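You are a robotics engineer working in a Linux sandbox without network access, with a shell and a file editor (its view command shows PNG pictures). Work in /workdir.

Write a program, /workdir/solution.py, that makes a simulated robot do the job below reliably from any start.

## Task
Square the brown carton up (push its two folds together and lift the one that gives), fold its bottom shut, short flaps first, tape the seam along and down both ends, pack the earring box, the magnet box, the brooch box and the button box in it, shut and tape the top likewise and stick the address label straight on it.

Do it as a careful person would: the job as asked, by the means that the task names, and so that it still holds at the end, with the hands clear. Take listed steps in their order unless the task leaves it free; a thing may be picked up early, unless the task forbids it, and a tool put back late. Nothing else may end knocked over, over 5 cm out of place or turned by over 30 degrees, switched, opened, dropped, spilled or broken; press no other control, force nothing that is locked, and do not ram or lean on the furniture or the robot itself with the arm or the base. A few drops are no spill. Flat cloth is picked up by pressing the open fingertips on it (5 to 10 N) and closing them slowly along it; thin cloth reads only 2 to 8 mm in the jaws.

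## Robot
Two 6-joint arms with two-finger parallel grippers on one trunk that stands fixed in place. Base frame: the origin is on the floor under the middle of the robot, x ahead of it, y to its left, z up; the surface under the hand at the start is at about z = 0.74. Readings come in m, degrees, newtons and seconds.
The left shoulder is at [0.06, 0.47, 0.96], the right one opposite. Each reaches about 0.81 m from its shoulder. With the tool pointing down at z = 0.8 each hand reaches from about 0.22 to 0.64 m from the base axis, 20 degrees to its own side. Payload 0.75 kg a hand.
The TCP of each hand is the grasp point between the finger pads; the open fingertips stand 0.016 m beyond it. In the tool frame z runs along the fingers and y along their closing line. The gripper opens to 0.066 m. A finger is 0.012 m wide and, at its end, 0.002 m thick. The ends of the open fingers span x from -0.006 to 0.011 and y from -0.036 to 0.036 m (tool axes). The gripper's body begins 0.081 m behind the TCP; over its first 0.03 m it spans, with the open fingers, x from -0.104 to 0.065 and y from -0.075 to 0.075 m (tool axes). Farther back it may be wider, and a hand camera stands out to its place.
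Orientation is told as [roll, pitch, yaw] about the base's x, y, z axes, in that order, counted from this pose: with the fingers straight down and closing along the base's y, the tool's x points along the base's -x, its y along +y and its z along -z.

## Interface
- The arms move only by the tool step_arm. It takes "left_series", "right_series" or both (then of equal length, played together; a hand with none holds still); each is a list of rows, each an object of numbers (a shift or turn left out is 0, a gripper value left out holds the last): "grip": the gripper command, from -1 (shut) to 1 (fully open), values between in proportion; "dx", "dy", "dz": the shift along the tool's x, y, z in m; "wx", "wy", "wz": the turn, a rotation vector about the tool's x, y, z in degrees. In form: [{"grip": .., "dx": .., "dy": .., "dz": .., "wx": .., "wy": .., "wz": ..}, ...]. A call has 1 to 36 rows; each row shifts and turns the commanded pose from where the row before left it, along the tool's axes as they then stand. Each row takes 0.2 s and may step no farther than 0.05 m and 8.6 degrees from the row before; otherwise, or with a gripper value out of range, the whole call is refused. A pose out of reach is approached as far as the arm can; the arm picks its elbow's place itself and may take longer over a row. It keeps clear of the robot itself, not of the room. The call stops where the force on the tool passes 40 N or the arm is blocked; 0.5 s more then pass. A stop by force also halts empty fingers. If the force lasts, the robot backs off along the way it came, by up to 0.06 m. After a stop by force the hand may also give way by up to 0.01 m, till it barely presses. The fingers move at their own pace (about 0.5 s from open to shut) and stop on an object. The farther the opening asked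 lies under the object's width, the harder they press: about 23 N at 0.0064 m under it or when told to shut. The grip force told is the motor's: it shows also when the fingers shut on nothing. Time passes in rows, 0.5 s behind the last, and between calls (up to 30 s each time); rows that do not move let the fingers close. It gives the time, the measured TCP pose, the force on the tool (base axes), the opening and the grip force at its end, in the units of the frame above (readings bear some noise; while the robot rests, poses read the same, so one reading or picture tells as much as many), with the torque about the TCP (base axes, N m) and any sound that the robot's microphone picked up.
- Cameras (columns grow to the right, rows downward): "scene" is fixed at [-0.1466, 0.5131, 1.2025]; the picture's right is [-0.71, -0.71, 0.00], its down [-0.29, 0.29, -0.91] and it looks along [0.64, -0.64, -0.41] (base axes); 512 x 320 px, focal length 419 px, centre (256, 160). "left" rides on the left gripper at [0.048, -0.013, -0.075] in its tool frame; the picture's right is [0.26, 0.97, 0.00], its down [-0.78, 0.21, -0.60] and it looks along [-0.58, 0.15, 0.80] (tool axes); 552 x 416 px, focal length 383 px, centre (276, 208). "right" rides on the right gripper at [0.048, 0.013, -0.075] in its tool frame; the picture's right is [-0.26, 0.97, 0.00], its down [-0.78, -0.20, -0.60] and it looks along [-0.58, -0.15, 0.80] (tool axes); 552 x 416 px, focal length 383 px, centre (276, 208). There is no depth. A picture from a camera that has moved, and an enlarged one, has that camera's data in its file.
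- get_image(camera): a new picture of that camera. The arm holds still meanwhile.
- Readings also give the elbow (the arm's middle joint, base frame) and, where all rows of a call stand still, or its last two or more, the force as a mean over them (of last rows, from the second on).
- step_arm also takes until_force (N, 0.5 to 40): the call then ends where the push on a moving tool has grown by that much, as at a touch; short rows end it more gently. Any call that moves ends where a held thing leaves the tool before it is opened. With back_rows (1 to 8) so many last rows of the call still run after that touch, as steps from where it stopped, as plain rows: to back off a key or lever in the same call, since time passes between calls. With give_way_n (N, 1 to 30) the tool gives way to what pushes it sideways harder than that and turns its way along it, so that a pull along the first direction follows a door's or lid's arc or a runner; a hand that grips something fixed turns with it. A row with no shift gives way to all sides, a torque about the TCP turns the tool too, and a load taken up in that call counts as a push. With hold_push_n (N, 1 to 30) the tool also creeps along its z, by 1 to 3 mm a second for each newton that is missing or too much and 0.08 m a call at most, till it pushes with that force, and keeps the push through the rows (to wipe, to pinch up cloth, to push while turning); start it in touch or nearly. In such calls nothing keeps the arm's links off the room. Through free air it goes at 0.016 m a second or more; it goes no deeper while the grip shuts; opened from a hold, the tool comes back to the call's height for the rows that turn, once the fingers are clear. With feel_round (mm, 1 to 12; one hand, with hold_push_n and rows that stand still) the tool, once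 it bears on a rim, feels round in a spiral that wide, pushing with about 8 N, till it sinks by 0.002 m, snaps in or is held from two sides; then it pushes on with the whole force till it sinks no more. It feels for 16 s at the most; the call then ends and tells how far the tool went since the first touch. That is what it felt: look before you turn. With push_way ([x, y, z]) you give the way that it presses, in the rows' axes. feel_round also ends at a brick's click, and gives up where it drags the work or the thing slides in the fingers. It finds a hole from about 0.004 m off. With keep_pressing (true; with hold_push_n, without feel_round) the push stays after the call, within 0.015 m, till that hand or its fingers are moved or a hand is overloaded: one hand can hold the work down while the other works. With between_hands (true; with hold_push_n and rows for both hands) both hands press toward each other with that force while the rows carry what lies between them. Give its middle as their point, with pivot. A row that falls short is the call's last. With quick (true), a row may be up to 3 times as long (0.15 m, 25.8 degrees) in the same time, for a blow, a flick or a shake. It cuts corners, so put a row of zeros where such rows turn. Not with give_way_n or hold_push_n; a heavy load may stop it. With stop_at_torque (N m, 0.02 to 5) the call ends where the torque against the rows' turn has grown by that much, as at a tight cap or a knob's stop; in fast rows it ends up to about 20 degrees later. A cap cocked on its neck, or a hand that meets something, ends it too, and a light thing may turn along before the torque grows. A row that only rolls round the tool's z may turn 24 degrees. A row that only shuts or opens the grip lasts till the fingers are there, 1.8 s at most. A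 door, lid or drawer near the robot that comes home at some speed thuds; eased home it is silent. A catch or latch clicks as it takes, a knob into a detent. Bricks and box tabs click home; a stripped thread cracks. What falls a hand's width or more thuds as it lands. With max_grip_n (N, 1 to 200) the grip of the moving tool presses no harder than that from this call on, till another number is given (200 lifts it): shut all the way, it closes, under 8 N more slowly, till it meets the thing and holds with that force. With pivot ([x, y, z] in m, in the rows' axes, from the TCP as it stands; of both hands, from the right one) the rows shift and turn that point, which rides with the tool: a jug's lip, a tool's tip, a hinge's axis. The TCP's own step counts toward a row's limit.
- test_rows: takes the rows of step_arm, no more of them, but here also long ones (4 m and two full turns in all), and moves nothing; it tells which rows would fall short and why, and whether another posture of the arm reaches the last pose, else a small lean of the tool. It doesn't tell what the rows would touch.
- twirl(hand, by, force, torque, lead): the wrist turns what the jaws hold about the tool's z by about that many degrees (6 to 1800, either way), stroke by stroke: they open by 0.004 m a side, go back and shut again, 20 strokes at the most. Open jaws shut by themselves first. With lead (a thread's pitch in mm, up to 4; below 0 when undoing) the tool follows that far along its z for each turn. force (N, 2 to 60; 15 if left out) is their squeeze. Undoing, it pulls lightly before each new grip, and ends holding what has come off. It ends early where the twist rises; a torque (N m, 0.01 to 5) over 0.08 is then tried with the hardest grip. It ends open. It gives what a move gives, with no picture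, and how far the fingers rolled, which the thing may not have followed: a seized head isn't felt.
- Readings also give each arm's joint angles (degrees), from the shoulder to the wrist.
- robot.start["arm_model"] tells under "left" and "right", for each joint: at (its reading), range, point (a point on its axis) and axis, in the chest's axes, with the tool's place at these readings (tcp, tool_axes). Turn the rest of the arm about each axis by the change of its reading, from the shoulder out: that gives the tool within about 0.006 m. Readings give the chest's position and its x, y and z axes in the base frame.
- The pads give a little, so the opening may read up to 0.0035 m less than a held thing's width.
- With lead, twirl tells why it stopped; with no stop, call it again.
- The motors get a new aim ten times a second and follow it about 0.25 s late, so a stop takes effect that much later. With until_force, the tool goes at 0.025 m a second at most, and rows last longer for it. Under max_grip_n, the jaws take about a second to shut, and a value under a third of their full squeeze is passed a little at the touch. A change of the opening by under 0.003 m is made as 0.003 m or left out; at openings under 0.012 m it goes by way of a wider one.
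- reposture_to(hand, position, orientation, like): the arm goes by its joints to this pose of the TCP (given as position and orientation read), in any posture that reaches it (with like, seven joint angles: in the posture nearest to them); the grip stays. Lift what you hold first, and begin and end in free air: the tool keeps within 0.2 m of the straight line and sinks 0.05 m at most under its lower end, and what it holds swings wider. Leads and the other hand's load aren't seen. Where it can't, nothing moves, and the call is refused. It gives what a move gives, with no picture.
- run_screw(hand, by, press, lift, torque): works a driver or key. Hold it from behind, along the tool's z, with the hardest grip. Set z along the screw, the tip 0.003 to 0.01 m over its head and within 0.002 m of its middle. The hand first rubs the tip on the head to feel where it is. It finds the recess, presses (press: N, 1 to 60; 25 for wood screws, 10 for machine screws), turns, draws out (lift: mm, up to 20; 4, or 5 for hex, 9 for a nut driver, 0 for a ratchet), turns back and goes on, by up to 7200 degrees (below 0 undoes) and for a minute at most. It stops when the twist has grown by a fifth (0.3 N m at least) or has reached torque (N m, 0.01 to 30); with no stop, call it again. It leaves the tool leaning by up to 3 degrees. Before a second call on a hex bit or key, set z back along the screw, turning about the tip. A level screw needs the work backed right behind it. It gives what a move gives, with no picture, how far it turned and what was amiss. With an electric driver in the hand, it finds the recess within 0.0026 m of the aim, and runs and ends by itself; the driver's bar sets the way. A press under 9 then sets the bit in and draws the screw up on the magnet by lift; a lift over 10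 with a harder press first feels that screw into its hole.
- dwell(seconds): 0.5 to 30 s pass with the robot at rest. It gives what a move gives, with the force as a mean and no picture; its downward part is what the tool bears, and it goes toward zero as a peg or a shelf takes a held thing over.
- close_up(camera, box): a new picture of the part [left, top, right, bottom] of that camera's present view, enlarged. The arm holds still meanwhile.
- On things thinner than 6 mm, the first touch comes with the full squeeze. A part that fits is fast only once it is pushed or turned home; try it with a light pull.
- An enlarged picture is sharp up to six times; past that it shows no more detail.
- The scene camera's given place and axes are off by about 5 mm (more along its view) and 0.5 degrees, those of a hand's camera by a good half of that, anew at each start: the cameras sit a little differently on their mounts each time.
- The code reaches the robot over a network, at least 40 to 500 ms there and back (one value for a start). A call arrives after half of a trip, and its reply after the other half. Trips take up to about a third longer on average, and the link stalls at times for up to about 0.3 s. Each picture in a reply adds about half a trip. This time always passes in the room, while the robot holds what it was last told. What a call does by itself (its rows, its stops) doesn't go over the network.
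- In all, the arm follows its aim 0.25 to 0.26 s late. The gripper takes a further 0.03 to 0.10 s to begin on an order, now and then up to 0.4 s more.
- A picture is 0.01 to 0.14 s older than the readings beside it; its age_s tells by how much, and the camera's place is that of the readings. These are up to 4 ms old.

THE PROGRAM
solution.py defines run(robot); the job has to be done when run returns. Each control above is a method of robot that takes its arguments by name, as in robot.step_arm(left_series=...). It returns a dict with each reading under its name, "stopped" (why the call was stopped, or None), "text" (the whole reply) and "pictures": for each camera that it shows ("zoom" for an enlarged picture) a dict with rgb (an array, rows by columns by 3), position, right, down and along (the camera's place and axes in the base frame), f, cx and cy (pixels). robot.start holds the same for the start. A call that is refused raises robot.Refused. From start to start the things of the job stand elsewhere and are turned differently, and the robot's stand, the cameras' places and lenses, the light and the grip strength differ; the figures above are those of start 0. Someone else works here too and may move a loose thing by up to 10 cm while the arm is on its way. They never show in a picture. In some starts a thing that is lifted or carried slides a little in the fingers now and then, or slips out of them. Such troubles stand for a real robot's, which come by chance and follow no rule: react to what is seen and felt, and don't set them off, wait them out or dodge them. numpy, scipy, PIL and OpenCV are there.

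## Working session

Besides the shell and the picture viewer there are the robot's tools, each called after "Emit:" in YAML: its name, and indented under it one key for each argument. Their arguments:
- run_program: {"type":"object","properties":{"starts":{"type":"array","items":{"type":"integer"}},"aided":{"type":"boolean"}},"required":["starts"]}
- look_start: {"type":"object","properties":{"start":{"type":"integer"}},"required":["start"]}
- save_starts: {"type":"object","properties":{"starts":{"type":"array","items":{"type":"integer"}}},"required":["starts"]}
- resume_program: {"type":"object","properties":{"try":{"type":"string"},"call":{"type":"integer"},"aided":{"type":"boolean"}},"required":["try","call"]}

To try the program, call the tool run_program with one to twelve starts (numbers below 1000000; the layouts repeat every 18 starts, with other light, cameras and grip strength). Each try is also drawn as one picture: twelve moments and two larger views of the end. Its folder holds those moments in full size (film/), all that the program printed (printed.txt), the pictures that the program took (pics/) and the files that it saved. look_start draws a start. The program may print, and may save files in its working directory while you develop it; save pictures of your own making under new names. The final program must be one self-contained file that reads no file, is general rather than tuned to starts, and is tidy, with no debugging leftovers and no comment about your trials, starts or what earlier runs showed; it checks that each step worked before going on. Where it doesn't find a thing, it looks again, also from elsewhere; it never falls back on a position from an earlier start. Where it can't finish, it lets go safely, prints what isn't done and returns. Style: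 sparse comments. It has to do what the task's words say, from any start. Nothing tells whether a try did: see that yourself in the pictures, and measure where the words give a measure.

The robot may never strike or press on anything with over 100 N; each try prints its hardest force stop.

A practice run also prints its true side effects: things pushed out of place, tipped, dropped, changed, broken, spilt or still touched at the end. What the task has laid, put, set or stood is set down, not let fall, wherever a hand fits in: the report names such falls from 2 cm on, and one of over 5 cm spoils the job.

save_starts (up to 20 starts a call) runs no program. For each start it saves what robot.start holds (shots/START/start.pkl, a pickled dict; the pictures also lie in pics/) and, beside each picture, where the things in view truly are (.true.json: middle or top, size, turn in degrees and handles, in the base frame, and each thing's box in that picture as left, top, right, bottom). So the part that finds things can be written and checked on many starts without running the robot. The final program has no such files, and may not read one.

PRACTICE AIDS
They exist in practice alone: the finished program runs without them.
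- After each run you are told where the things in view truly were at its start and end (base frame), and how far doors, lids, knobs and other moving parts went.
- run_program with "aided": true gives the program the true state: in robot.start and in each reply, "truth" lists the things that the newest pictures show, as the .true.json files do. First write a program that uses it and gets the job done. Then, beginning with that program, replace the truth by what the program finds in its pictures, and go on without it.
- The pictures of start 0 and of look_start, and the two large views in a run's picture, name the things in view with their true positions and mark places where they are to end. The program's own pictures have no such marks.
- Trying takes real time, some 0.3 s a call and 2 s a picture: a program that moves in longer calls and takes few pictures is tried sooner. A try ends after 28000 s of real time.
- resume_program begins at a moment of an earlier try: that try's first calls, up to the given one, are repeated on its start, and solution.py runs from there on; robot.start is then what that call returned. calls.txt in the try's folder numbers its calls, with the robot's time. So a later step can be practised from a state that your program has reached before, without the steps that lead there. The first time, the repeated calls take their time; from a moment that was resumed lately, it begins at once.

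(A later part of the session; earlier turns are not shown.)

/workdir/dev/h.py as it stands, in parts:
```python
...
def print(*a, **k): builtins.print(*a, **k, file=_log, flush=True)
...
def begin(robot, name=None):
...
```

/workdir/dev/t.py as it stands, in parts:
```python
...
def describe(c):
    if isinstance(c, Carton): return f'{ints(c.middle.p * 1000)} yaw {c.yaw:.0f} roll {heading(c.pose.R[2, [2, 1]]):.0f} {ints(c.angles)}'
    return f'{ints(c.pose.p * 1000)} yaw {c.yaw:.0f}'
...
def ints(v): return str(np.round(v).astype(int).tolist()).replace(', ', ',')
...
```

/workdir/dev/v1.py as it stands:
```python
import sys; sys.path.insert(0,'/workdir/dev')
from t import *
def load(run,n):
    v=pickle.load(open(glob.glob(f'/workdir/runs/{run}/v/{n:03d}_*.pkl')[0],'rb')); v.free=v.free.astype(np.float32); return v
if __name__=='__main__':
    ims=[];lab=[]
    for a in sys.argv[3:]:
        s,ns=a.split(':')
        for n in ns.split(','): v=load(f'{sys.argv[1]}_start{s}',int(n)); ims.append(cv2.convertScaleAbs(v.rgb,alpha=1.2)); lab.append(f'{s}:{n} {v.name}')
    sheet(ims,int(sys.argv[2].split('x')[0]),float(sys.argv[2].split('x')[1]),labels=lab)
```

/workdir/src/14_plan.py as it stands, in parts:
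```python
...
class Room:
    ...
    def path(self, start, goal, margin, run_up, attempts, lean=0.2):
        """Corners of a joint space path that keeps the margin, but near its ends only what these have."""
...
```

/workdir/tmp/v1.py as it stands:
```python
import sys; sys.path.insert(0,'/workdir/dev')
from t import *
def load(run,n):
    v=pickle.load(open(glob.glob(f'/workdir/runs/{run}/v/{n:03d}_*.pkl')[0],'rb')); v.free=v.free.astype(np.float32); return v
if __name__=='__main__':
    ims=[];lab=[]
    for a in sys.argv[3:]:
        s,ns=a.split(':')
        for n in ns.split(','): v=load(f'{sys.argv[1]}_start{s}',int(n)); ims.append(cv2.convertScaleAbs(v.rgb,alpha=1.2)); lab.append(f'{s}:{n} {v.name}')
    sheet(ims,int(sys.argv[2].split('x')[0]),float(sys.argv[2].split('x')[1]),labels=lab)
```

```bash
cd /workdir; grep -v -e '^  WHY' runs/089_start58/log.txt | awk '/^#825/{f=1} f' | grep -v -E '^      \[|^      tape' | cut -c1-170 | tr '\n' '~' | sed -E "s/   TEXT ([0-9]+) \['heard: (rip|snap)'\]~/\2\1 /g" | tr '~' '\n' | head -150; dev/tq 089
```

```text
#825 hold the carton: [-0.07, 42] {l: (27, 24)} 0s
rip836 rip840 rip841 rip847 rip848 rip849 rip850 #850 hold the carton: [-0.02, -55, 72, 1] {l: (8, 12)} 0s
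rip859 rip861 rip864    TEXT 865 ['heard: snap, rip']
rip867 snap873    obs #878-883 carton [412,-133,786] yaw -42 roll 180 [90,90,90,90,90,90,90,90,90] d4 a0.83/214 s1.1 err [0,1,-1] 0.0  1s
#883 hold the gun up: [0.13, 0.09, 80] {r: (56, 64)} 0s
   obs #885-888 gun [526,-236,1066] yaw -50 d9 a0.84/121 s1.4 err [-1,-1,0] 1s
#888 put the tape gun back: [0, 0, 0] {r: (19, 19)} 0s
   obs #895-897 gun [521,-557,766] yaw 0 d9 a0.91/143 s1.1 err [0,0,1] 0.6 0s
TROUBLE 911 seal2 Trouble('the tape does not cover the seam')
      at seal
MARK trouble3_58 call 911 089_start58
   obs #914-919 carton [412,-133,786] yaw -42 roll 180 [90,90,90,90,90,92,85,85,86] d7 a0.85/258 s1.0 err [0,1,-1] 0.0 [0,0,0,0,0,2,-7,-6,-6] 5s
== seal2 919 1798.3 13:40
#932 pick the tape gun up: [6, 42] {r: (37, 20)} 0s
   unm #935-937 gun [522,-557,765] yaw 0 d1 a0.91/94 s1.0 err [0,0,0] 0.6 0s
#942 hold the gun up: [0.13, 0.09, 80] {r: (54, 63)} 0s
   obs #945-948 gun [520,-240,1079] yaw -61 d12 a0.78/111 s1.5 err [-1,-1,1] 1s
#949 tape the seam: [24, 37] {r: (18, 22)} 0s
   unm #951-952 carton [412,-133,786] yaw -42 roll 179 [90,90,90,90,90,92,85,84,86] d1 a0.75/83 s1.8 err [0,1,-2] -0.1 [0,0,0,0,0,2,-7,-6,0] 0s
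#954 hold the carton: [-0.07, 42] {l: (27, 24)} 0s
rip960    TEXT 966 ['heard: snap, rip']
rip969 rip970 rip971 rip977 rip978 rip979 rip980 #980 hold the carton: [-0.02, -55, 72, -1] {l: (7, 13)} 0s
rip985 rip987 rip989 snap1005    obs #1009-1014 carton [416,-139,786] yaw -42 roll 180 [90,90,90,90,90,90,90,90,90] d7 a0.83/214 s1.1 err [0,1,-1] 0.1  0s
#1014 hold the gun up: [0.13, 0.09, 80] {r: (58, 64)} 0s
   obs #1016-1019 gun [529,-242,1072] yaw -40 d5 a0.81/112 s1.6 err [0,-2,0] 1s
#1019 put the tape gun back: [0, 0, 0] {r: (17, 17)} 0s
   obs #1028-1030 gun [521,-557,766] yaw -0 d7 a0.92/131 s1.1 err [0,-1,0] 0.0 0s
TROUBLE 1044 seal2 Trouble('the tape does not cover the seam')
      at seal
   obs #1047-1052 carton [416,-140,786] yaw -42 roll 180 [90,90,90,90,90,93,85,84,85] d7 a0.83/257 s1.0 err [0,1,-1] 0.1 [0,0,0,0,0,2,-5,-6,-5] 4s
== seal2 1052 2053.3 13:57
#1065 pick the tape gun up: [6, 42] {r: (35, 20)} 0s
   unm #1068-1070 gun [521,-556,765] yaw -0 d1 a0.91/90 s1.0 err [0,0,0] 0.1 0s
#1077 hold the gun up: [0.13, 0.09, 80] {r: (54, 63)} 0s
   obs #1080-1083 gun [525,-244,1075] yaw -52 d7 a0.79/108 s1.5 err [-1,-1,0] 1s
#1084 tape the seam: [24, 34] {r: (17, 12)} 0s
   unm #1086-1087 carton [416,-140,786] yaw -42 roll 180 [90,90,90,90,90,92,86,84,86] d1 a0.75/83 s1.8 err [0,1,-2] 0.1 [0,0,0,0,0,2,-5,-6,0] 0s
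#1088 hold the carton: [-0.06, 42] {l: (24, 16)} 0s
rip1092 rip1095 rip1096 rip1098 rip1101 rip1102 rip1103 rip1109 rip1110 rip1111 rip1112 #1112 hold the carton: [-0.02, -55, 72, 1] {l: (7, 13)} 0s
rip1122    TEXT 1128 ['heard: snap, rip']
snap1137    obs #1142-1147 carton [419,-143,786] yaw -42 roll 180 [90,90,90,90,90,90,90,90,90] d4 a0.82/214 s1.1 err [0,1,-1] 0.0  1s
#1147 hold the gun up: [0.13, 0.09, 80] {r: (55, 63)} 0s
   obs #1149-1154 gun [532,-244,1070] yaw -44 d6 a0.65/170 s1.1 err [-2,-1,-3] 2s
#1154 put the tape gun back: [0, 0, 0] {r: (19, 17)} 0s
   obs #1162-1164 gun [521,-554,766] yaw 0 d10 a0.91/145 s1.1 err [0,-1,0] -0.5 0s
MARK seal2_58 call 1176 089_start58
== label 1176 2293.5 14:12
#1177 take the label: [22, -90, 1] {l: (19, 13)} 0s
   unm #1181-1182 feeder [599,105,739] yaw -85 d1 a0.56/152 s1.3 err [-3,-23,0] -15.3 0s
#1188 hold the label up: [-1, 27] {l: (20, 25)} 0s
   obs #1190-1191 label [375,-148,923] yaw -26 d29 a0.94/68 s1.6 err [0,1,0] yaw 3.3 droop 15 true 41 [0.854, 0.93] 0s
TROUBLE 1192 label Trouble('no way to lay the label')
      at stick_label > lay_label > reach > enter
   obs #1194-1195 label [371,-150,961] yaw -25 d2 a0.83/60 s2.3 err [-1,-1,0] yaw 4.7 droop 15 true 41 [0.892, 0.968] 0s
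   obs #1197-1199 carton [420,-144,785] yaw -42 roll 180 [90,90,90,90,90,90,90,90,90] d2 a0.77/97 s1.4 err [1,1,-2] 0.3  0s
== label 1199 2335.5 14:14
TROUBLE 1199 label Trouble('no way to hold the label up')
      at stick_label > lay_label > enter
   obs #1200-1202 label [371,-149,968] yaw -26 d3 a0.84/99 s1.4 err [0,1,-3] yaw 3.2 droop 15 true 40 [0.903, 0.977] 1s
   obs #1204-1206 carton [420,-144,785] yaw -42 roll 180 [90,90,90,90,90,90,90,90,90] d0 a0.76/97 s1.4 err [1,0,-2] 0.4  0s
== label 1206 2350.1 14:15
TROUBLE 1206 label Trouble('no way to hold the label up')
      at stick_label > lay_label > enter
   obs #1207-1209 label [371,-149,972] yaw -26 d3 a0.84/99 s1.5 err [-1,1,-3] yaw 3.0 droop 15 true 40 [0.908, 0.981] 1s
   obs #1211-1213 carton [420,-144,785] yaw -42 roll 179 [90,90,90,90,90,90,90,90,90] d0 a0.76/98 s1.4 err [1,0,-2] 0.4  0s
== label 1213 2364.8 14:16
TROUBLE 1213 label Trouble('no way to hold the label up')
      at stick_label > lay_label > enter
   obs #1214-1216 label [371,-149,975] yaw -27 d2 a0.90/98 s1.4 err [-1,0,-2] yaw 3.0 droop 16 true 39 [0.911, 0.984] 1s
   obs #1218-1220 carton [420,-144,785] yaw -42 roll 180 [90,90,90,90,90,90,90,90,90] d0 a0.77/99 s1.4 err [1,0,-2] 0.4  0s
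== label 1220 2379.5 14:17
TROUBLE 1220 label Trouble('no way to hold the label up')
      at stick_label > lay_label > enter
   obs #1221-1223 label [371,-150,978] yaw -26 d2 a0.89/98 s1.4 err [-1,0,-2] yaw 3.2 droop 16 true 39 [0.914, 0.986] 1s
   obs #1225-1227 carton [420,-143,785] yaw -42 roll 180 [90,90,90,90,90,90,90,90,90] d0 a0.78/101 s1.4 err [1,1,-2] 0.3  0s
#1227 put the label back: [] {l: (19, 7)} 0s
UNDONE ['stick the label on'] 1232 2414.0 14:19 cpu 195
57 #273 28 Hr.r.r.rr..r.r..r.r.r.r -90/12 H -94/11 r -103/11 r -117/-8 r -116/-27 ...S gun d 14 ok
57 #668 28 Hr.r.r.rr..r.r..r.r.r.r -87/10 H -91/10 r -101/9 r -117/-9 r -116/-28 Sr.r.r.S gun d 16 ok
58 #294 28 H...rr..r.r..r.r.r.r -92/4 H -91/6 r -102/5 r -110/-10 r -109/-30 ...S gun d 6 BAD
58 #437 24 Hr.r.r.r.r.r.r..r.r.r.r -92/6 H -91/6 r -104/4 r -110/-9 r -110/-27 ...S gun d 9 ok
58 #820 28 H...r..r.r..r.r.r.r -90/7 H -90/7 r -102/6 r -110/-10 r -110/-28 Sr..r.S gun d 9 BAD
58 #949 24 Hr...Sr.r.r.r..r.r.r.r -92/7 Hrr -91/7 r -104/5  -108/-9  -108/-27 ...S gun d 5 BAD
58 #1084 24 Hr.r.r.r.r.r.r..r.r.r.r -92/4 H -92/3 r -104/2  -108/-10  -106/-29 Sr...S gun d 6 ok
59 #224 28 Hr.r.r.r..r.r..r.rr.r.r -87/8 H -90/8 r -100/7 r -114/-13 r -113/-32 ...S gun d 6 ok
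59 #640 28 Hr.r.r.r.r.r.r..r.r.r.r -87/6 H -91/6  -109/0 r -111/-7 r -110/-25 ...S gun d 6 ok
60 #244 28 Hr.r.r.r..r.r..r.r.r.r -84/6 H -89/6 r -96/5 r -113/-14 r -112/-33 ...S gun d 7 ok
60 #628 28 Hr.r.r.r.r.r.r..r.rr.r.r -88/6 Hr -91/6 r -100/5 r -113/-13 r -112/-31 rSr..r.S gun d 5 ok
61 #313 28 Hr.r.r.r.r.r.r.r.r.r.r.r -87/10 H -91/10 r -101/9 r -115/-14 r -114/-29 ...S gun d 6 ok
61 #765 28 Hr.r.r.r..r.r..r.rr.r.r -85/7 H -87/7 r -99/6 r -113/-13 r -112/-31 Sr..r.S gun d 8 ok
62 #265 28 Hr.r.r.r.r.r.r..r.r.r.r -87/3 H -90/5  -99/4 rr -113/-11 r -111/-32 ...S gun d 7 ok
62 #645 28 Hr.r.r.r..r.r..r.r.r.r -87/6 H -87/5 r -97/4 r -111/-11 r -108/-31 .Sr.r.S gun d 8 ok
63 #327 28 Hr.r.r.r.r.r.r.r.r.r.r.r -83/9 H -88/9 r -96/8 r -113/-12 r -112/-33 ...S gun d 4 ok
63 #685 28 Hr.r.r.r.r.r.r..r.r.r.r -82/8 H -84/8 r -94/7 r -111/-10 r -110/-30 Sr..r.S gun d 13 ok
64 #281 28 Hr.r.r.r..r.r..r.r.r.r -89/8 H -92/8 r -99/7 rr -115/-12  -114/-29 r...S gun d 4 ok
64 #654 28 Hr.r.r.r.r.r.r..r.r.r.r -87/3 H -89/4  -98/3 r -116/-17 r -115/-34 Sr.r.r.S gun d 6 BAD
65 #284 28 Hr.r.r.r..r.r..r.r.r.r -87/9 H -90/9 r -101/8 r -112/-13 r -111/-30 ...S gun d 26 ok
65 #660 28 Hr.r.r.r..r.r..r.rr.r.r -88/10 H -91/10 r -101/8 r -115/-9 r -114/-28 Sr.r.r.S gun d 10 ok
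66 #266 28 Hr.r.r.r..r.r..r.r.rr.r -87/6 H -90/8 r -99/7 r -112/-11 r -111/-32 ...S gun d 5 ok
66 #653 28 Hr.r.r.r.r.r.r..r.r.r.r -88/8 Hr -93/8  -98/8 r -113/-7 r -112/-28 r.Sr..S gun d 6 ok
```

```bash
cd /workdir; cat dev/tq | head -30; python3 - <<'EOF'
import re,glob
for f in sorted(glob.glob('runs/08[69]_start*/log.txt')):
    t=open(f).read()
    for m in re.finditer(r'#(\d+) tape the seam: \[(\d+), (\d+)\](.*?)(?=hold the gun up|\Z)',t,re.S):
        b=m.group(4); s=''; k=0
        for l in b.split('\n'):
            if 'heard' in l: s+='S'*('snap' in l)+'r'*('rip' in l)
            q=re.match(r'\s+\[(.*?)\] \[(.*?)\] (-?\d+) ([\d.]+) \[(.*)\]',l)
            if q:
                k+=1
                e=[float(x) for x in q.group(2).split()]
                if k<=3: s+=f' {e[0]:.0f}/{q.group(3)}/{float(q.group(4))*1e4-200:.0f} '
                if k==4: s+=f' | z{e[2]:.0f}'; break
        print(f[5:16].replace('_start',':'),m.group(1),s)
EOF
grep -n "WHY" runs/089_start58/log.txt | tail -12 | cut -c1-260 | head -6
```

```text
#!/usr/bin/env python3
# tq RUN : near-end detail of all tapings
import sys, glob, re, numpy as np
for f in sorted(glob.glob(f'/workdir/runs/{sys.argv[1]}_start*/log.txt')):
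    s=open(f).read()
    for part in re.split(r'(?=#\d+ tape the seam)', s)[1:]:
        part=re.split(r'\n== ',part)[0]; L=part.split('\n'); out=''; k=0
        for l in L:
            m=re.search(r'\[ *(-?\d+)\. +-?\d+\. +(-?\d+)\.\] \[ *(-?\d+)\. +(-?\d+)\. +(-?\d+)\.\] (-?\d+) ([\d.]+)',l)
            if m:
                k+=1
                out+= f' {m[3]}/{m[5]} ' if k>=12 and k<=16 else '.'
            elif 'heard' in l: out+=''.join({'rip':'r','snap':'S'}.get(w.strip(" ']"),'?') for w in l.split('heard:')[1].split(','))
            elif 'hold the carton' in l: out+='H'
        g=re.findall(r'obs .* gun \[\d+,-?\d+,1?\d\d\d\] yaw (\S+) d(\d+)',part)
        print(f.split('start')[1][:-8],part.split()[0],re.search(r'seam: \[(\d*)',part)[1],out,'gun d',g and g[0][1],'BAD' if 'not cover' in part else 'ok')
089:57 273 r 115/7/19 r 114/7/19 r 114/7/20 rr | z19
089:57 668 r 112/7/18 r 110/7/20 r 110/7/20 rr | z17
089:58 294  106/10/28  105/10/28  104/10/28 rr | z14
089:58 437 r 106/10/31 r 106/10/31 r 106/10/31 r | z17
089:58 820  108/10/25  104/10/28  105/10/28 r | z16
089:58 949 r 107/10/31  106/10/31  106/10/31 Sr | z16
089:58 1084 r 106/10/31 r 106/10/31 r 106/10/31 r | z16
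089:59 224 r 115/7/21 r 111/7/23 r 111/7/23 r | z13
089:59 640 r 114/7/21 r 113/7/23 r 108/7/23 r | z8
089:60 244 r 114/7/18 r 113/7/22 r 112/7/22 r | z12
089:60 628 r 114/7/22 r 110/7/26 r 110/7/26 r | z11
089:61 313 r 115/7/19 r 113/7/21 r 112/7/21 r | z15
089:61 765 r 116/5/21 r 116/5/21 r 115/5/21 r | z12
089:62 265 r 111/9/23 r 109/9/23 r 109/9/25 r | z14
089:62 645 r 113/7/23 r 110/7/25 r 110/7/25 r | z14
089:63 327 r 116/5/21 r 116/5/21 r 115/5/21 r | z13
089:63 685 r 115/7/21 r 113/7/24 r 113/7/24 r | z12
089:64 281 r 114/7/21 r 112/7/21 r 112/7/21 r | z13
089:64 654 r 113/7/19 r 112/7/19 r 111/7/19 r | z12
089:65 284 r 114/7/20 r 112/7/24 r 111/7/24 r | z14
089:65 660 r 112/7/24 r 111/7/24 r 110/7/24 r | z16
089:66 266 r 116/5/20 r 115/5/20 r 115/5/20 r | z11
089:66 653 r 115/7/22 r 113/7/24 r 106/7/24 r | z8
477:  WHY hold the label up (0.0, -1, 27) left m 24 [-65  43  86 -24 -14 -77] q5 5 (23, 'robot', 0, '7/8') | m 7 [-64  38  78  94   5 166] q5 5 (23, 'robot', 0, '7/8')
478:  WHY hold the label up (0.1, 1, 27) left m 27 [ -58   40   93    4  -17 -101] q5 4 (22, 'robot', 0, '7/8') | m -8 [ -58   40   93 -176   17   79] q5 4 (22, 'robot', 0, '7/8')
479:  WHY hold the label up (0.15, -1, 33) left m -64 [ -65   43   83  130    5 -233] q5 4 (23, 'robot', 0, '7/8') | m 2 [ -64   39   71 -165  -12   64] q5 4 (23, 'robot', 0, '7/8')
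485:  WHY hold the label up (0.0, -1, 27) left m 24 [-66  43  85 -32 -14 -69] q5 7 (23, 'robot', 0, '7/8') | m -2 [-65  38  78  84   7 175] q5 7 (23, 'robot', 0, '7/8')
486:  WHY hold the label up (0.1, 1, 27) left m 28 [-58  40  92  -2 -16 -96] q5 3 (22, 'robot', 0, '7/8') | m -15 [ -58   40   92 -182   16   84] q5 3 (22, 'robot', 0, '7/8')
487:  WHY hold the label up (0.15, -1, 33) left m -47 [ -66   43   82  113    6 -216] q5 6 (24, 'robot', 0, '7/8') | m 8 [ -64   40   70 -160  -14   58] q5 6 (24, 'robot', 0, '7/8')
```

```bash
cd /workdir; cat > tmp/a4.py <<'EOF'
import sys; sys.path.insert(0,'/workdir/dev')
from t import *
from v1 import load
r='089_start58'; last=None
for f in sorted(glob.glob(f'runs/{r}/v/*.pkl'),key=lambda f:int(os.path.basename(f).split('_')[0])):
    v=pickle.load(open(f,'rb')); t=v.truth.get('address label')
    if t:
        s=(ints(vec(*t['centre'])*500),round(t['yaw']))
        if s!=last: print(v.n,v.name,t['centre'],t['yaw'])
        last=s
    if v.n>1190: break
print([k for k in v.truth])
EOF
python3 tmp/a4.py; grep -i -E "moved|push|someone" runs/089_start58/*.txt | grep -v log.txt | head -5; ls runs/089_start58
```

```text
4 left [0.572, 0.095, 0.815] -85.0
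205 scene [0.578, 0.113, 0.815] -70.0
1190 right [0.414, -0.172, 0.892] -120.0
['address label', 'left wall', 'back wall', 'right wall', 'left top flap', 'front top flap', 'back top flap', 'carton leaflet', 'brown carton', 'red tape gun', 'right top flap', 'label feeder']
calls.txt
film
film.png
lag.txt
log.txt
pics
printed.txt
solution.py
v
```

```bash
cd /workdir; grep -v -e '^  WHY' runs/089_start58/log.txt | awk '/^== shut /{exit} {print}' | cut -c1-150; ls runs/089_start58/v | awk -F_ '$1>=100 && $1<=210' | grep scene | tr '\n' ' '; cat ck/../runs/089_start58/printed.txt | head
```

```text
== see 0 0.0 11:58
MARK see_58 call 38 089_start58
== clear 38 63.1 12:01
#39 pick the magnet box up: [0, 0, 22, 0, 0] {l: (32, 30)} 0s
   unm #41-42 magnet box [426,153,738] yaw -78 d1 a0.95/72 s1.2 err [0,0,-1] 0.2 0s
   che #47-48 magnet box [424,152,774] yaw -78 d3 a0.77/45 s1.6 err [0,-1,-2] 0s
#48 put the magnet box aside: [0.280, 0.312, 90, True] {l: (17, 16)} 5s
   obs #54-55 magnet box [280,310,739] yaw 90 d2 a0.71/67 s2.1 err [1,1,0] -0.6 0s
#56 pick the earring box up: [0, 0, 35, 0, 0] {l: (17, 19)} 0s
   unm #58-59 earring box [387,-31,737] yaw -21 d1 a0.94/58 s1.1 err [0,0,-1] -0.1 0s
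   che #65-66 earring box [387,-32,777] yaw -21 d2 a0.92/44 s1.2 err [2,0,0] 0s
#66 put the earring box aside: [90, 0, 22, 0, 0] {l: (30, 23)} 0s
#66 put the earring box aside: [0.445, 0.328, 90, True] {l: (24, 22)} 0s
   obs #71-72 earring box [445,327,738] yaw 90 d1 a0.91/42 s2.3 err [1,1,-1] 0.3 0s
#73 pick the brooch box up: [180, 0, 22, 0, 0] {r: (9, 11)} 0s
   unm #75-76 brooch box [517,-42,737] yaw -162 d0 a0.83/61 s1.1 err [0,0,-1] -0.3 0s
   che #82-83 brooch box [517,-44,773] yaw -162 d1 a0.83/42 s1.2 err [0,0,-1] 0s
#83 put the brooch box aside: [0, 0, 22, 0, 0] {l: (23, 23)} 0s
#83 put the brooch box aside: [0.33, 0.020, 0, True] {r: (16, 22)} 0s
   obs #89-90 brooch box [329,19,737] yaw -179 d1 a0.84/58 s1.3 err [0,-1,-1] 0.1 0s
#91 pick the brooch box up: [180, 0, 22, 0, 0] {l: (23, 23)} 0s
   unm #94-95 brooch box [330,21,737] yaw -179 d1 a0.85/64 s1.0 err [1,0,-1] -0.0 0s
   che #101-102 brooch box [331,20,775] yaw -179 d2 a0.87/52 s1.4 err [1,2,-2] 0s
#102 put the brooch box aside: [0.535, 0.312, 90, True] {l: (17, 23)} 8s
   obs #109-110 brooch box [536,311,739] yaw -90 d3 a0.79/58 s1.9 err [1,0,0] 0.2 0s
MARK clear_58 call 110 089_start58
== stand 110 205.1 12:08
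   DRAG ['[-32,42,0]'] from [482,-222] -112.1
#111 slide the carton: [] {r: (32, 34)} 0s
   unm #113-114 carton [454,-292,744] yaw -112 roll 90 [2,0,0,0,0,0,0,0,0] d2 a0.84/102 s1.5 err [0,-1,0] -0.1  0s
   obs #122-123 carton [422,-258,744] yaw -110 roll 90 [2,0,0,0,0,0,0,0,0] d15 a0.88/106 s2.3 err [-2,-8,0] -0.2  0s
   NOW [447,-189] -109.9
#124 lift a fold: [-0.04, 20, 42] {l: (12, 21), r: (31, 39)} 0s
   unm #128-130 carton [423,-255,744] yaw -110 roll 90 [2,0,0,0,0,0,0,0,0] d3 a0.80/87 s1.3 err [-2,-5,0] -0.1  0s
   obs #146-148 carton [425,-251,756] yaw -111 roll 90 [12,-1,0,0,-1,0,0,0,0] d9 a0.79/96 s1.7 err [0,-2,-1] -0.1  0s
#149 push the folds together: [30, 46] {l: (6, 11), r: (31, 48)} 0s
   unm #153-155 carton [426,-251,756] yaw -111 roll 90 [12,-1,0,-1,-1,-1,1,-1,0] d2 a0.82/95 s1.3 err [0,-2,-1] -0.1  0s
   obs #167-169 carton [458,-177,816] yaw -112 roll 90 [89,0,-1,0,-1,-1,0,-1,0] d10 a0.84/154 s1.5 err [0,-1,0] -0.0  0s
   DRAG ['[-60,0,0]'] from [458,-176] -111.6
   path left 0.025 5 ends [-8. 43.]
   obs #171-175 button box [394,248,737] yaw 3 d2 a0.88/88 s1.2 err [1,0,-1] -0.3 1s
   follow('button box',) -> None #175
#175 slide the carton: [] {r: (36, 35)} 0s
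   unm #178-179 carton [457,-178,816] yaw -112 roll 90 [89,0,0,0,-1,0,0,-1,0] d1 a0.83/131 s1.4 err [0,-2,-1] -0.1  0s
   obs #187-188 carton [440,-181,814] yaw -111 roll 90 [81,1,0,0,-1,0,0,0,0] d47 a0.87/124 s1.9 err [-1,-3,-1] -0.2  0s
   NOW [444,-170] -111.4
   DRAG ['[-60,120,0]'] from [444,-170] -111.4
#189 slide the carton: [] {r: (28, 21)} 0s
   unm #191-192 carton [440,-181,814] yaw -111 roll 90 [81,1,0,0,-1,0,0,-1,0] d1 a0.80/121 s1.6 err [-1,-3,-1] -0.2  0s
   obs #203-205 carton [398,-128,815] yaw -104 roll 90 [84,1,-1,0,-1,0,0,-1,0] d91 a0.69/161 s1.6 err [2,7,-1] 0.0 [-6,0,-1,0,-1,0,0,-1,0] 0s
   NOW [400,-121] -103.6
#206 move the carton: [(0.44, -0.055, -88), (0, 10, 0)] {l: (9, 15), r: (20, 19)} 0s
   unm #210-212 carton [398,-127,817] yaw -103 roll 90 [85,1,-2,0,-1,0,-1,0,0] d2 a0.84/105 s1.9 err [2,7,0] 0.2 [-6,0,-2,0,-1,0,-1,0,0] 0s
   obs #218-224 carton [444,-57,861] yaw -88 roll 0 [90,0,-1,-1,-2,0,-1,0,0] d9 a0.94/296 s1.1 err [0,1,-1] -0.1  1s
MARK stand_58 call 224 089_start58
102_scene.pkl 110_scene.pkl 111_scene.pkl 114_scene.pkl 123_scene.pkl 124_scene.pkl 130_scene.pkl 148_scene.pkl 149_scene.pkl 155_scene.pkl 169_scene.pkl 170_scene.pkl 171_scene.pkl 175_scene.pkl 179_scene.pkl 188_scene.pkl 189_scene.pkl 192_scene.pkl 205_scene.pkl 206_scene.pkl 
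```

```bash
cd /workdir; python3 dev/v1.py 089 3x1.0 58:111,124,149,170,189,206 && echo ok
```

```text
ok
```

View /workdir/tmp/m.png

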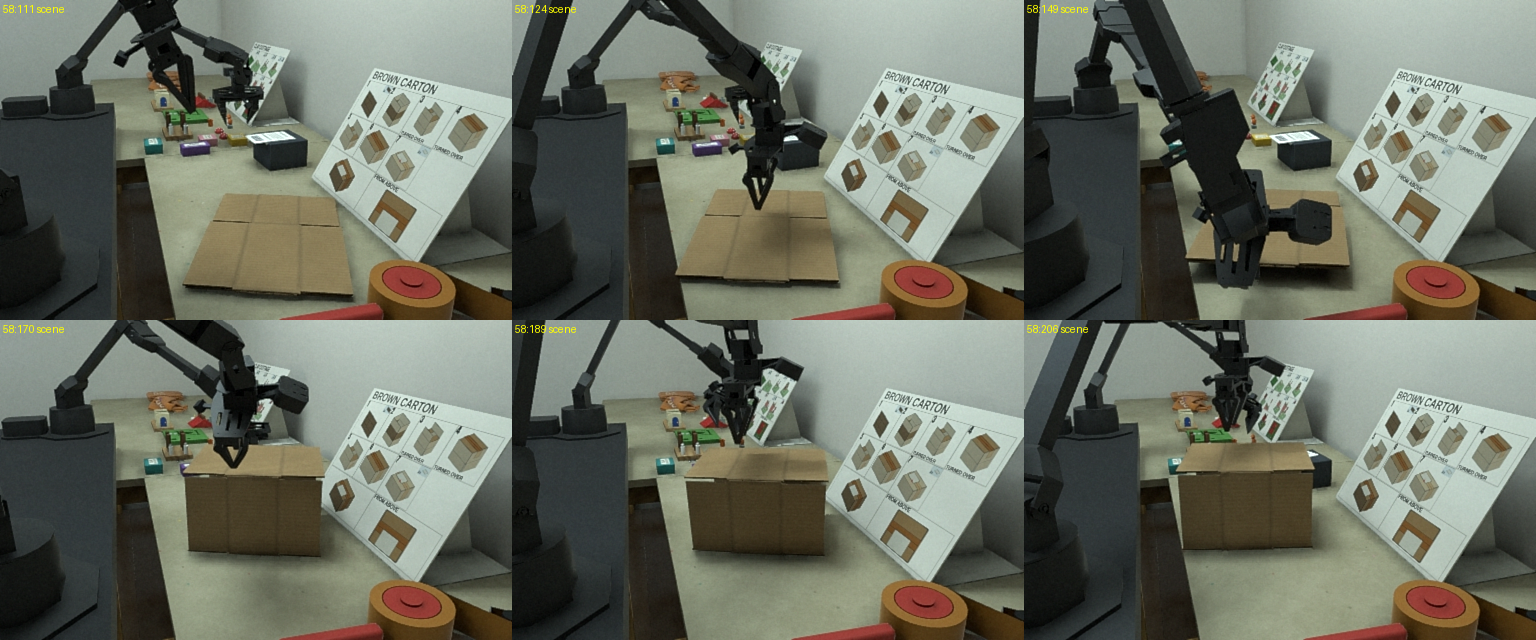

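```bash
cd /workdir; cat > tmp/a4.py <<'EOF'
import sys; sys.path.insert(0,'/workdir/dev')
from t import *
r='089_start58'
for f in sorted(glob.glob(f'runs/{r}/v/*.pkl'),key=lambda f:int(os.path.basename(f).split('_')[0])):
    v=pickle.load(open(f,'rb')); t=v.truth.get('label feeder')
    if t and v.n>100: print(v.n,v.name[0],t['centre'][:2],t['yaw'],end='; ')
    if v.n>215: break
g=begin(None,'clear_58'); print(describe(g.things['feeder']))
EOF
python3 tmp/a4.py; sed -n 46,190p src/40_job.py
```

```text
101 l [0.598, 0.097] -85.0; 102 s [0.598, 0.097] -85.0; 109 l [0.598, 0.097] -85.0; 110 s [0.598, 0.097] -85.0; 111 s [0.598, 0.097] -85.0; 149 s [0.598, 0.097] -85.0; 153 l [0.598, 0.097] -85.0; 154 r [0.598, 0.097] -85.0; 155 s [0.598, 0.097] -85.0; 167 l [0.598, 0.097] -85.0; 168 r [0.598, 0.097] -85.0; 169 s [0.598, 0.097] -85.0; 170 s [0.598, 0.097] -85.0; 171 s [0.598, 0.097] -85.0; 210 l [0.598, 0.097] -85.0; 211 r [0.598, 0.097] -85.0; 212 s [0.598, 0.097] -85.0; 218 l [0.598, 0.097] -85.0; [599,104,738] yaw -85
    # ------------------------------------------------------------ moving the carton

    @staticmethod
    def clasp(carton, arm, roll, slant, swing):
        """The fingertips bear on an end wall, so that the wrist has room for a quarter turn."""
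        R = spin(0, swing - (roll + carton.roll) / 2) @ spin(1, arm.side * (slant - 90)) @ spin(2, 90 - 90 * arm.side) @ DOWN
        return [carton.middle @ with_point(R, TIP * [-1, 1, 1], vec(-arm.side * (Carton.END + out), 0, -0.022 * (roll == -180)))
                for out in (0.025, -0.007)]

    @staticmethod
    def cage(carton, arm, diagonal, lean, azimuth, flip):
        """The open fingers have an upright edge of the carton between them."""
        out = vec(-arm.side, diagonal * arm.side, 0)
        toward = spin(2, heading(out) + azimuth * diagonal) @ Y
        R = turn(lean * toward) @ spin(2, heading(out) + flip) @ DOWN
        tips = np.array([[(x, y, 0.016) for x in (-0.004, 0.01)] for y in (-0.033, 0.033)]) @ R.T
        inmost = (tips * out).min(1).max(0)
        on = carton.lid @ Pose(out * (vec(Carton.END, Carton.SIDE, 0) - inmost) - Z * (0.018 + tips[..., 2].max()), R)
        hand = np.delete(arm.hand(0.066), [17, 18, 21, 22], 0)
        if (Solid(carton.blocks()).distance(on @ hand[:, :3]) - hand[:, 3] * np.where(np.arange(len(hand)) < 17, 1.2, 0.5)).min() > 0:
            return [on + carton.lid.R @ out * 0.022, on]

    def carry_plan(self, get_carton, places, roll):
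        """Way and options for both hands to roll the carton by a quarter turn, or to slide it."""
        rolling = roll != get_carton().roll

        @cache
        def route(carton, place):
            stops = [carton.resting(*s) for s in np.linspace((*carton.middle.p[:2], carton.yaw, carton.roll), (*place, roll), 9)]
            poses = [s.middle + 0.015 * rolling * Z for s in stops] + [stops[-1].middle - 0.003 * rolling * Z]
            return [pose @ stops[0].middle.inv for pose in poses] if self.room_for(*stops[1:]) > min(0.01, self.room_for(carton)) else None

        @cache
        def holds(carton, grip):
            return [(self.clasp if rolling else self.cage)(carton, arm, *grip) for arm in self.arms.values()]

        def way(place, grip):
            moves, both = route(get_carton(), place), holds(get_carton(), grip)
            if moves and all(both):
                return {hand: [off, on] + [move @ on for move in moves] + [moves[-1] @ off] for hand, (off, on) in zip(HANDS, both)}

        grips = ([(abs(swing) / 150 + (slant - 10) / 60, (roll, slant, swing)) for slant in (10, 16) for swing in (0, -15, 15)]
                 if rolling else [(abs(grip[1] - 32) / 200 + abs(grip[2] - 30) / 200, grip)
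                                  for grip in product((1, -1), (20, 32, 44, 56), (15, 30, 40), (0, 180))])
        return way, [(cost + more, tuple(place), grip) for cost, *place in places for more, grip in grips]

    def carry(self, places, roll):
        way, options = self.carry_plan(lambda: self.carton, places, roll)
        place, grip = self.reach('carton', way, options, 'move the carton', 0.066, instead=lambda: {'carton': None})
        ways, before = way(place, grip), self.carton
        self.along(ways, np.s_[1:2], step=0.008, rest=1)
        self.along(ways, np.s_[2:-1], step=0.014, twist=4, rest=2)
        self.along(ways, np.s_[-1:], step=0.008, rest=1)
        self.things['carton'] = before.resting(*place, roll)
        self.observe('carton', [before.resting(*place, before.roll)])

    def can_carry(self, carton, places, roll, least):
        return self.choose(*self.carry_plan(lambda: carton, places, roll), 0.066, ['carton'], {'carton': None}, enough=0, least=least)

    def bring(self, roll, places, near=0.015):
        """Carries the carton till it stands at one of the places (cost, x, y, yaw), rolled as asked."""
        for attempt in range(7):
            carton = self.carton
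            if carton.roll == roll and any(norm(carton.middle.p[:2] - (x, y)) < near and abs(carton.yaw - yaw) < 350 * near
                                           for cost, x, y, yaw in places if cost < 0.1 + attempt):
                return
            square_on = abs(carton.yaw + 90) < 30 or carton.roll == 90
            to = carton.roll + int(np.clip(roll - carton.roll, -90, 90)) * square_on
            if self.can_carry(carton, places, to, 0.15 * (attempt < 2 and carton.roll == 90)):
                self.carry(places, to)
            elif carton.roll % 180 == 0:
                self.carry([(cost + abs(y - carton.middle.p[1]), x, y, yaw) for y in (-0.08, -0.03) for cost, x, y, yaw in self.bench(y)], carton.roll)
            else:
                self.draw_near(places, to)
        raise Trouble('the carton cannot be brought into place')

    def draw_near(self, places, roll):
        """One hand drags the lying carton to where both can take it."""
        carton = self.carton
        shifts = sorted(np.array(list(product(np.arange(-0.1, 0.07, 0.02), np.arange(-0.09, 0.16, 0.03), [0]))), key=norm)
        for least, shift in product((0.4, 0.1), shifts):
            there = carton.at(carton.pose + shift)
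            if (norm(shift) > 0.01 and there.middle.p[0] > self.edge + 0.08 and self.drag_way(0, shift)
                    and self.can_carry(there, places[:1] + places[9:10], roll, least)):
                return self.drag(shift)
        raise Trouble('there is no room to take the carton')

    def bench(self, y=-0.03):
        return [(abs(dx) * 5 + abs(dy) * 3 + abs(turned) / 100, self.depth + dx, y + dy, turned - 88)
                for dx, dy, turned in product((0, -0.02, 0.02), (0, -0.025, 0.025), (0, 10))]

    # ------------------------------------------------------------ flaps

    def short_flaps(self, most):
        def tip(arm, side, aside, angle, off):
            lid, a, lean = self.carton.lid, np.radians(angle), np.interp(angle, (90, 135, 170), (30, 15, -3))
            R = spin(1, -arm.side * lean) @ spin(0, 15 * side) @ spin(2, 90 * side) @ DOWN
            u = 0.1065 - 0.04 * np.sin(a) + off * np.cos(a)
            return lid @ with_point(R, TIP, vec(-arm.side * u, side * aside, 0.04 * np.cos(a) + off * np.sin(a) - 0.0045))

        def way(side, aside):
            first = min(self.carton.upper[1::2].min() - 10, 60)
            steps = [(first, 0.02)] + [(a, 0.004) for a in np.linspace(first, most, 14)] + [(a, 0.008) for a in np.linspace(most, 60, 8)]
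            return {h: [tip(arm, side, aside, *step) for step in steps] for h, arm in self.arms.items()}

        options = [(abs(aside - 0.025) * 10, side, aside) for side in (1, -1) for aside in (0.025, 0.015)]
        ways = way(*self.reach('carton', way, options, 'fold the short flaps', 0.0,
                               instead=lambda: {'carton': self.carton.folded(1, most)}))
        self.along(ways, np.s_[1:15], step=0.012, rest=1)
        self.call('dwell', seconds=4)
        self.along(ways, np.s_[15:], step=0.015, rest=1)
        self.things['carton'] = self.carton.folded(1, most - 70)
        self.observe('carton', angles=self.carton.upper_index[1::2])

    def long_flaps(self, to):
        """Folds both long flaps to that angle, below 0 outward; spread ones are raised by their edges, between open jaws."""
        face, gap = np.sign(to), 0.04 * (0 < to < 90)

        def tips(arm, side, lean, apart):
            first, R = self.carton.long_flap(side * arm.side), spin(1, -arm.side * lean) @ spin(2, 90 - 90 * arm.side) @ DOWN
            steps = [(first, 0.018)] + [(a, 0.004) for a in np.linspace(first, to, 10)] + [(to, -0.006)]
            for angle, off in steps + [(a, 0.01) for a in np.linspace(to, to - face * 50, 4)]:
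                sin, cos, off = np.sin(np.radians(angle)), np.cos(np.radians(angle)), face * off
                if gap:
                    v, z = 0.0785 - gap / 2 - sin * (0.076 if sin < 0 else 0.058) + off, 0.056 * cos
                else:
                    v, z = 0.0765 - 0.06 * sin + (off + face * 0.006) * cos, 0.06 * cos + off * sin
                yield self.carton.lid @ with_point(R, vec(0.009, 0, 0.016), vec(-arm.side * apart, side * arm.side * v, z))

        def way(*choices):
            ways = {hand: list(tips(arm, *choices)) for hand, arm in self.arms.items()}
            return {hand: [poses[0] + 0.03 * Z] + poses + [poses[-1] + 0.03 * Z] for hand, poses in ways.items()}

        options = [(abs(lean - 42) / 60 + (apart - 0.04) * 10, side, lean, apart)
                   for side, lean, apart in product((1, -1), (42, 34, 50), (0.04, 0.055))]
        ways = way(*self.reach('carton', way, options, 'fold the long flaps', gap,
                               instead=lambda: {'carton': self.carton.folded(0, to)}))
        self.along(ways, np.s_[1:13], step=0.01, rest=1)
        self.call('dwell', seconds=4)
        self.along(ways, np.s_[13:], step=0.012, rest=1)
        self.things['carton'] = self.carton.folded(0, to - face * 40)
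        self.observe('carton', angles=self.carton.upper_index[::2])

    def shut(self, places):
        for most in (160, 166, 172):
```

```bash
cd /workdir; sed -i "s/'label feeder'/'address label'/" tmp/a4.py; python3 tmp/a4.py; python3 dev/v1.py 089 3x1.0 58:153,167,168,210,211,1181; ls runs/089_start58/v | awk -F_ '$1>=169 && $1<=205' | tr '\n' ' '
```

```text
101 l [0.572, 0.095] -85.0; 102 s [0.572, 0.095] -85.0; 109 l [0.572, 0.095] -85.0; 110 s [0.572, 0.095] -85.0; 111 s [0.572, 0.095] -85.0; 113 r [0.572, 0.095] -85.0; 114 s [0.572, 0.095] -85.0; 122 r [0.572, 0.095] -85.0; 123 s [0.572, 0.095] -85.0; 124 s [0.572, 0.095] -85.0; 128 l [0.572, 0.095] -85.0; 129 r [0.572, 0.095] -85.0; 130 s [0.572, 0.095] -85.0; 146 l [0.572, 0.095] -85.0; 147 r [0.572, 0.095] -85.0; 148 s [0.572, 0.095] -85.0; 149 s [0.572, 0.095] -85.0; 153 l [0.572, 0.095] -85.0; 154 r [0.572, 0.095] -85.0; 155 s [0.572, 0.095] -85.0; 167 l [0.572, 0.095] -85.0; 168 r [0.572, 0.095] -85.0; 169 s [0.572, 0.095] -85.0; 170 s [0.572, 0.095] -85.0; 171 s [0.572, 0.095] -85.0; 205 s [0.578, 0.113] -70.0; 206 s [0.578, 0.113] -70.0; 210 l [0.578, 0.113] -70.0; 211 r [0.578, 0.113] -70.0; 212 s [0.578, 0.113] -70.0; 218 l [0.578, 0.113] -70.0; [599,104,738] yaw -85
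169_scene.pkl 170_scene.pkl 171_scene.pkl 174_left.pkl 175_scene.pkl 178_right.pkl 179_scene.pkl 187_right.pkl 188_scene.pkl 189_scene.pkl 191_right.pkl 192_scene.pkl 203_left.pkl 204_right.pkl 205_scene.pkl 
```

View /workdir/tmp/m.png

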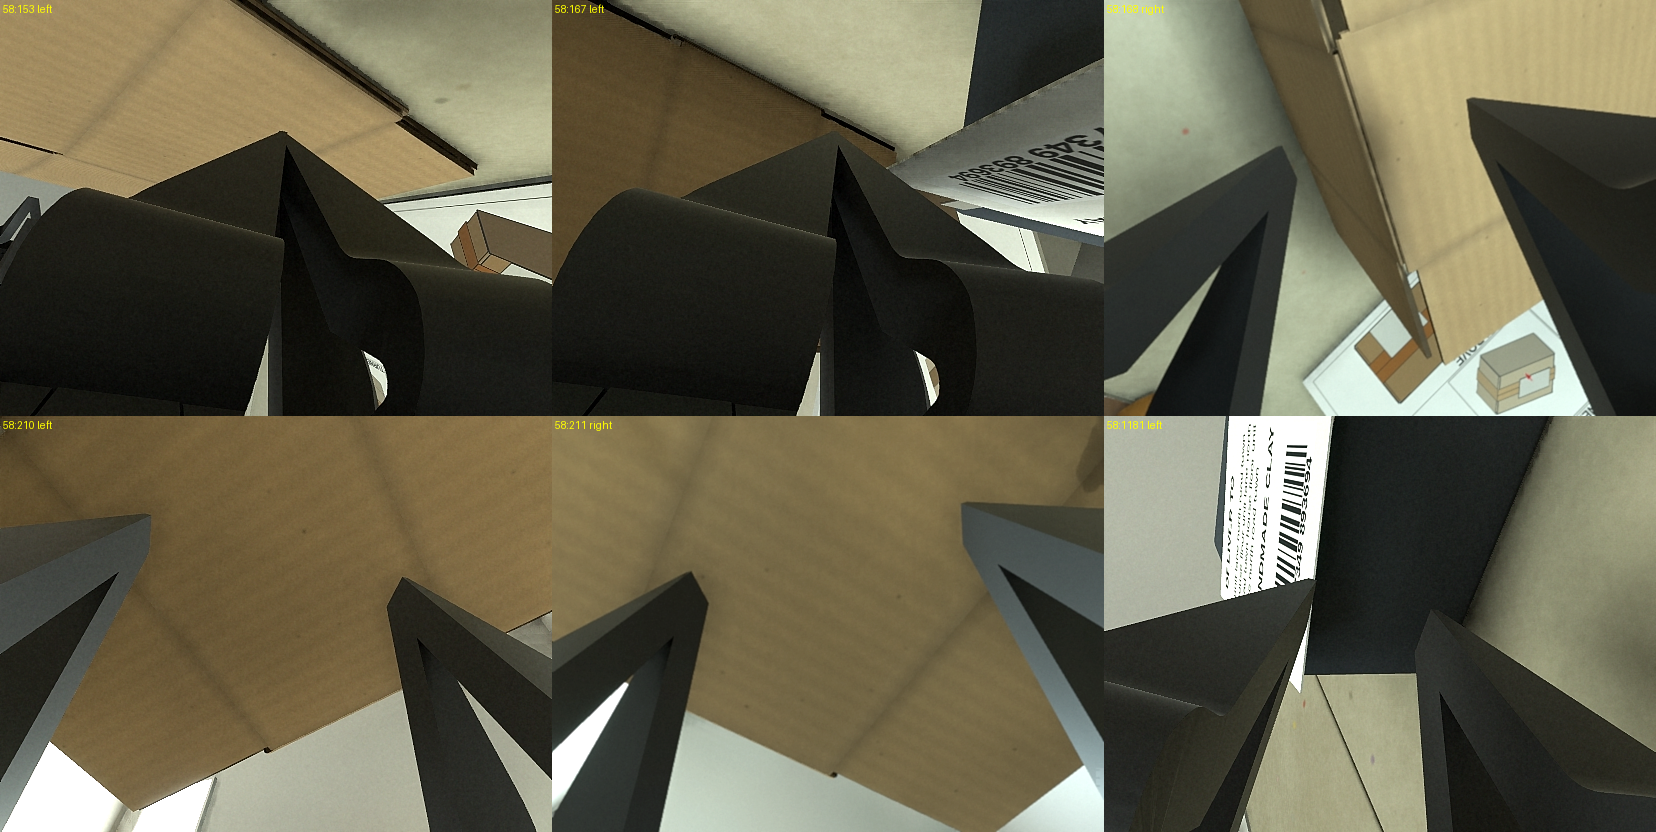

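```bash
cd /workdir; awk '/^== seal2/{f=1} f' runs/089_start64/log.txt | grep -E "tape (left|right|scene)|TROUBLE|^==|obs .* carton" | cut -c1-170; echo; grep -B9 -A8 "^TROUBLE" runs/089_start59/log.txt | cut -c1-230
```

```text
== seal2 618 1377.5 13:11
   obs #634-636 carton [413,-137,791] yaw -43 roll -180 [91,90,90,90,90,52,98,52,85] d10 a0.62/119 s1.9 err [2,-3,0] 0.1 [3,0,0,0,0,0,10,2,-3] 2s
   obs #712-717 carton [413,-138,791] yaw -43 roll 179 [89,90,90,90,90,90,90,90,90] d7 a0.70/243 s1.1 err [0,-1,0] 0.3  1s
      tape left [ 9.    9.    9.    9.   -0.37  0.54  0.6   0.61  0.64  0.67  0.69  0.67  0.75] [0 0 0 0 1 3 3 4 4 4 4 4 4]
      tape scene [8.99 8.99 9.01 8.98 8.96 8.98 0.41 0.56 0.57 0.6  0.58 0.59 0.56] [0 0 0 0 0 0 1 1 1 2 2 2 2]
      tape right [0.62 0.59 0.57 0.54 0.54 0.53 0.5  0.53 0.53 0.54 0.56 0.55 0.58] [4 4 4 4 4 4 4 4 4 4 4 4 4]
      tape left [0.79 0.58 0.56] [3 3 4]
      tape left [0.94 1.01 0.93] [2 2 2]
      tape left [0.69 0.63 0.62] [3 4 4]
TROUBLE 742 seal2 Trouble('the tape does not cover the seam')
   obs #745-750 carton [413,-138,790] yaw -43 roll 179 [89,90,90,90,90,92,85,84,86] d8 a0.76/290 s1.0 err [0,0,0] 0.3 [0,0,0,0,0,2,-5,-6,-4] 5s
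== seal2 750 1675.1 13:29
      tape left [0.38 0.48 0.59 0.68 0.68 0.74 0.73 0.74 0.78 0.77 0.79 0.79 0.8 ] [4 4 4 4 4 4 4 4 4 4 4 4 3]
      tape right [9.   9.   9.   9.   9.   9.   9.   9.   9.   9.   0.58 0.55 0.58] [0 0 0 0 0 0 0 0 0 0 3 3 3]
      tape scene [0.51 0.51 0.51 0.52 0.54 0.56 0.54 0.53 0.57 0.59 0.58 0.57 0.54] [4 4 4 4 4 4 4 4 4 4 4 4 4]
      tape left [0.75 0.72 0.51] [3 4 4]
      tape left [0.96 0.98 0.9 ] [2 2 2]
      tape left [0.75 0.62 0.59] [4 4 4]
      tape scene [0.11 0.13 0.13] [4 4 4]
      tape right [0.41 0.3  0.39] [4 4 4]
   obs #764-765 carton [414,-139,790] yaw -43 roll 179 [89,90,90,90,90,90,90,90,90] d1 a0.64/131 s1.8 err [0,-1,-1] 0.1  0s
== label 765 1713.0 13:31
   obs #820-826 carton [411,-140,791] yaw -44 roll 179 [89,90,90,90,90,90,90,90,90] d5 a0.67/256 s1.1 err [0,0,0] 0.1  1s

#377 fold the long flaps: [1, 34, 0.04] {l: (19, 12), r: (20, 10)} 0s
   unm #382-384 carton [389,43,790] yaw -81 roll -180 [88,90,90,90,90,1,1,3,0] d3 a0.85/113 s1.4 err [0,2,-1] -0.1  0s
   obs #392-394 carton [389,38,792] yaw -83 roll -179 [88,90,90,90,90,-38,0,-38,1] d8 a0.88/166 s1.4 err [0,0,0] -0.1  1s
#395 pick the earring box up: [180, 0, 22, 0, 0] {l: (11, 22)} 0s
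   unm #399-401 earring box [369,284,740] yaw -0 d1 a0.72/25 s1.3 err [-1,-1,0] 0.1 0s
#408 pack the earring box: [] {l: (16, 4)} 0s
   unm #412-413 carton [389,38,792] yaw -83 roll -179 [87,90,90,90,90,-38,1,-39,0] d1 a0.83/124 s1.1 err [0,0,0] -0.1  0s
   che #417-418 earring box [425,45,901] yaw -173 d4 a0.81/23 s2.9 err [1,0,-3] 0s
  WHY pack the earring box (0,) left m 15 [-54  51  67  18  55 -71] q5 55 (-4, 'carton', 25, '9/10') | m 7 [ -55   38   59 -165  -76  115] q5 55 (-4, 'carton', 25, '9/10')
TROUBLE 418 fill Trouble('no way to pack the earring box')
      at fill > pack > enter
MARK trouble1_59 call 418 089_start59
   obs #419-424 carton [389,38,792] yaw -83 roll -180 [88,90,90,90,90,-37,-1,-40,0] d2 a0.84/262 s1.0 err [0,0,0] -0.0  4s
   che #425-426 earring box [423,47,905] yaw -173 d3 a0.86/24 s2.1 err [1,0,-2] 0s
#426 put the earring box aside: [90, 0, 22, 0, 0] {l: (23, 40)} 0s
#426 put the earring box aside: [0.330, 0.328, 90, True] {l: (25, 41)} 0s
   obs #434-435 earring box [332,326,741] yaw -90 d3 a0.83/20 s1.9 err [-1,-2,1] 0.7 0s
== fill 435 860.3 12:43
```

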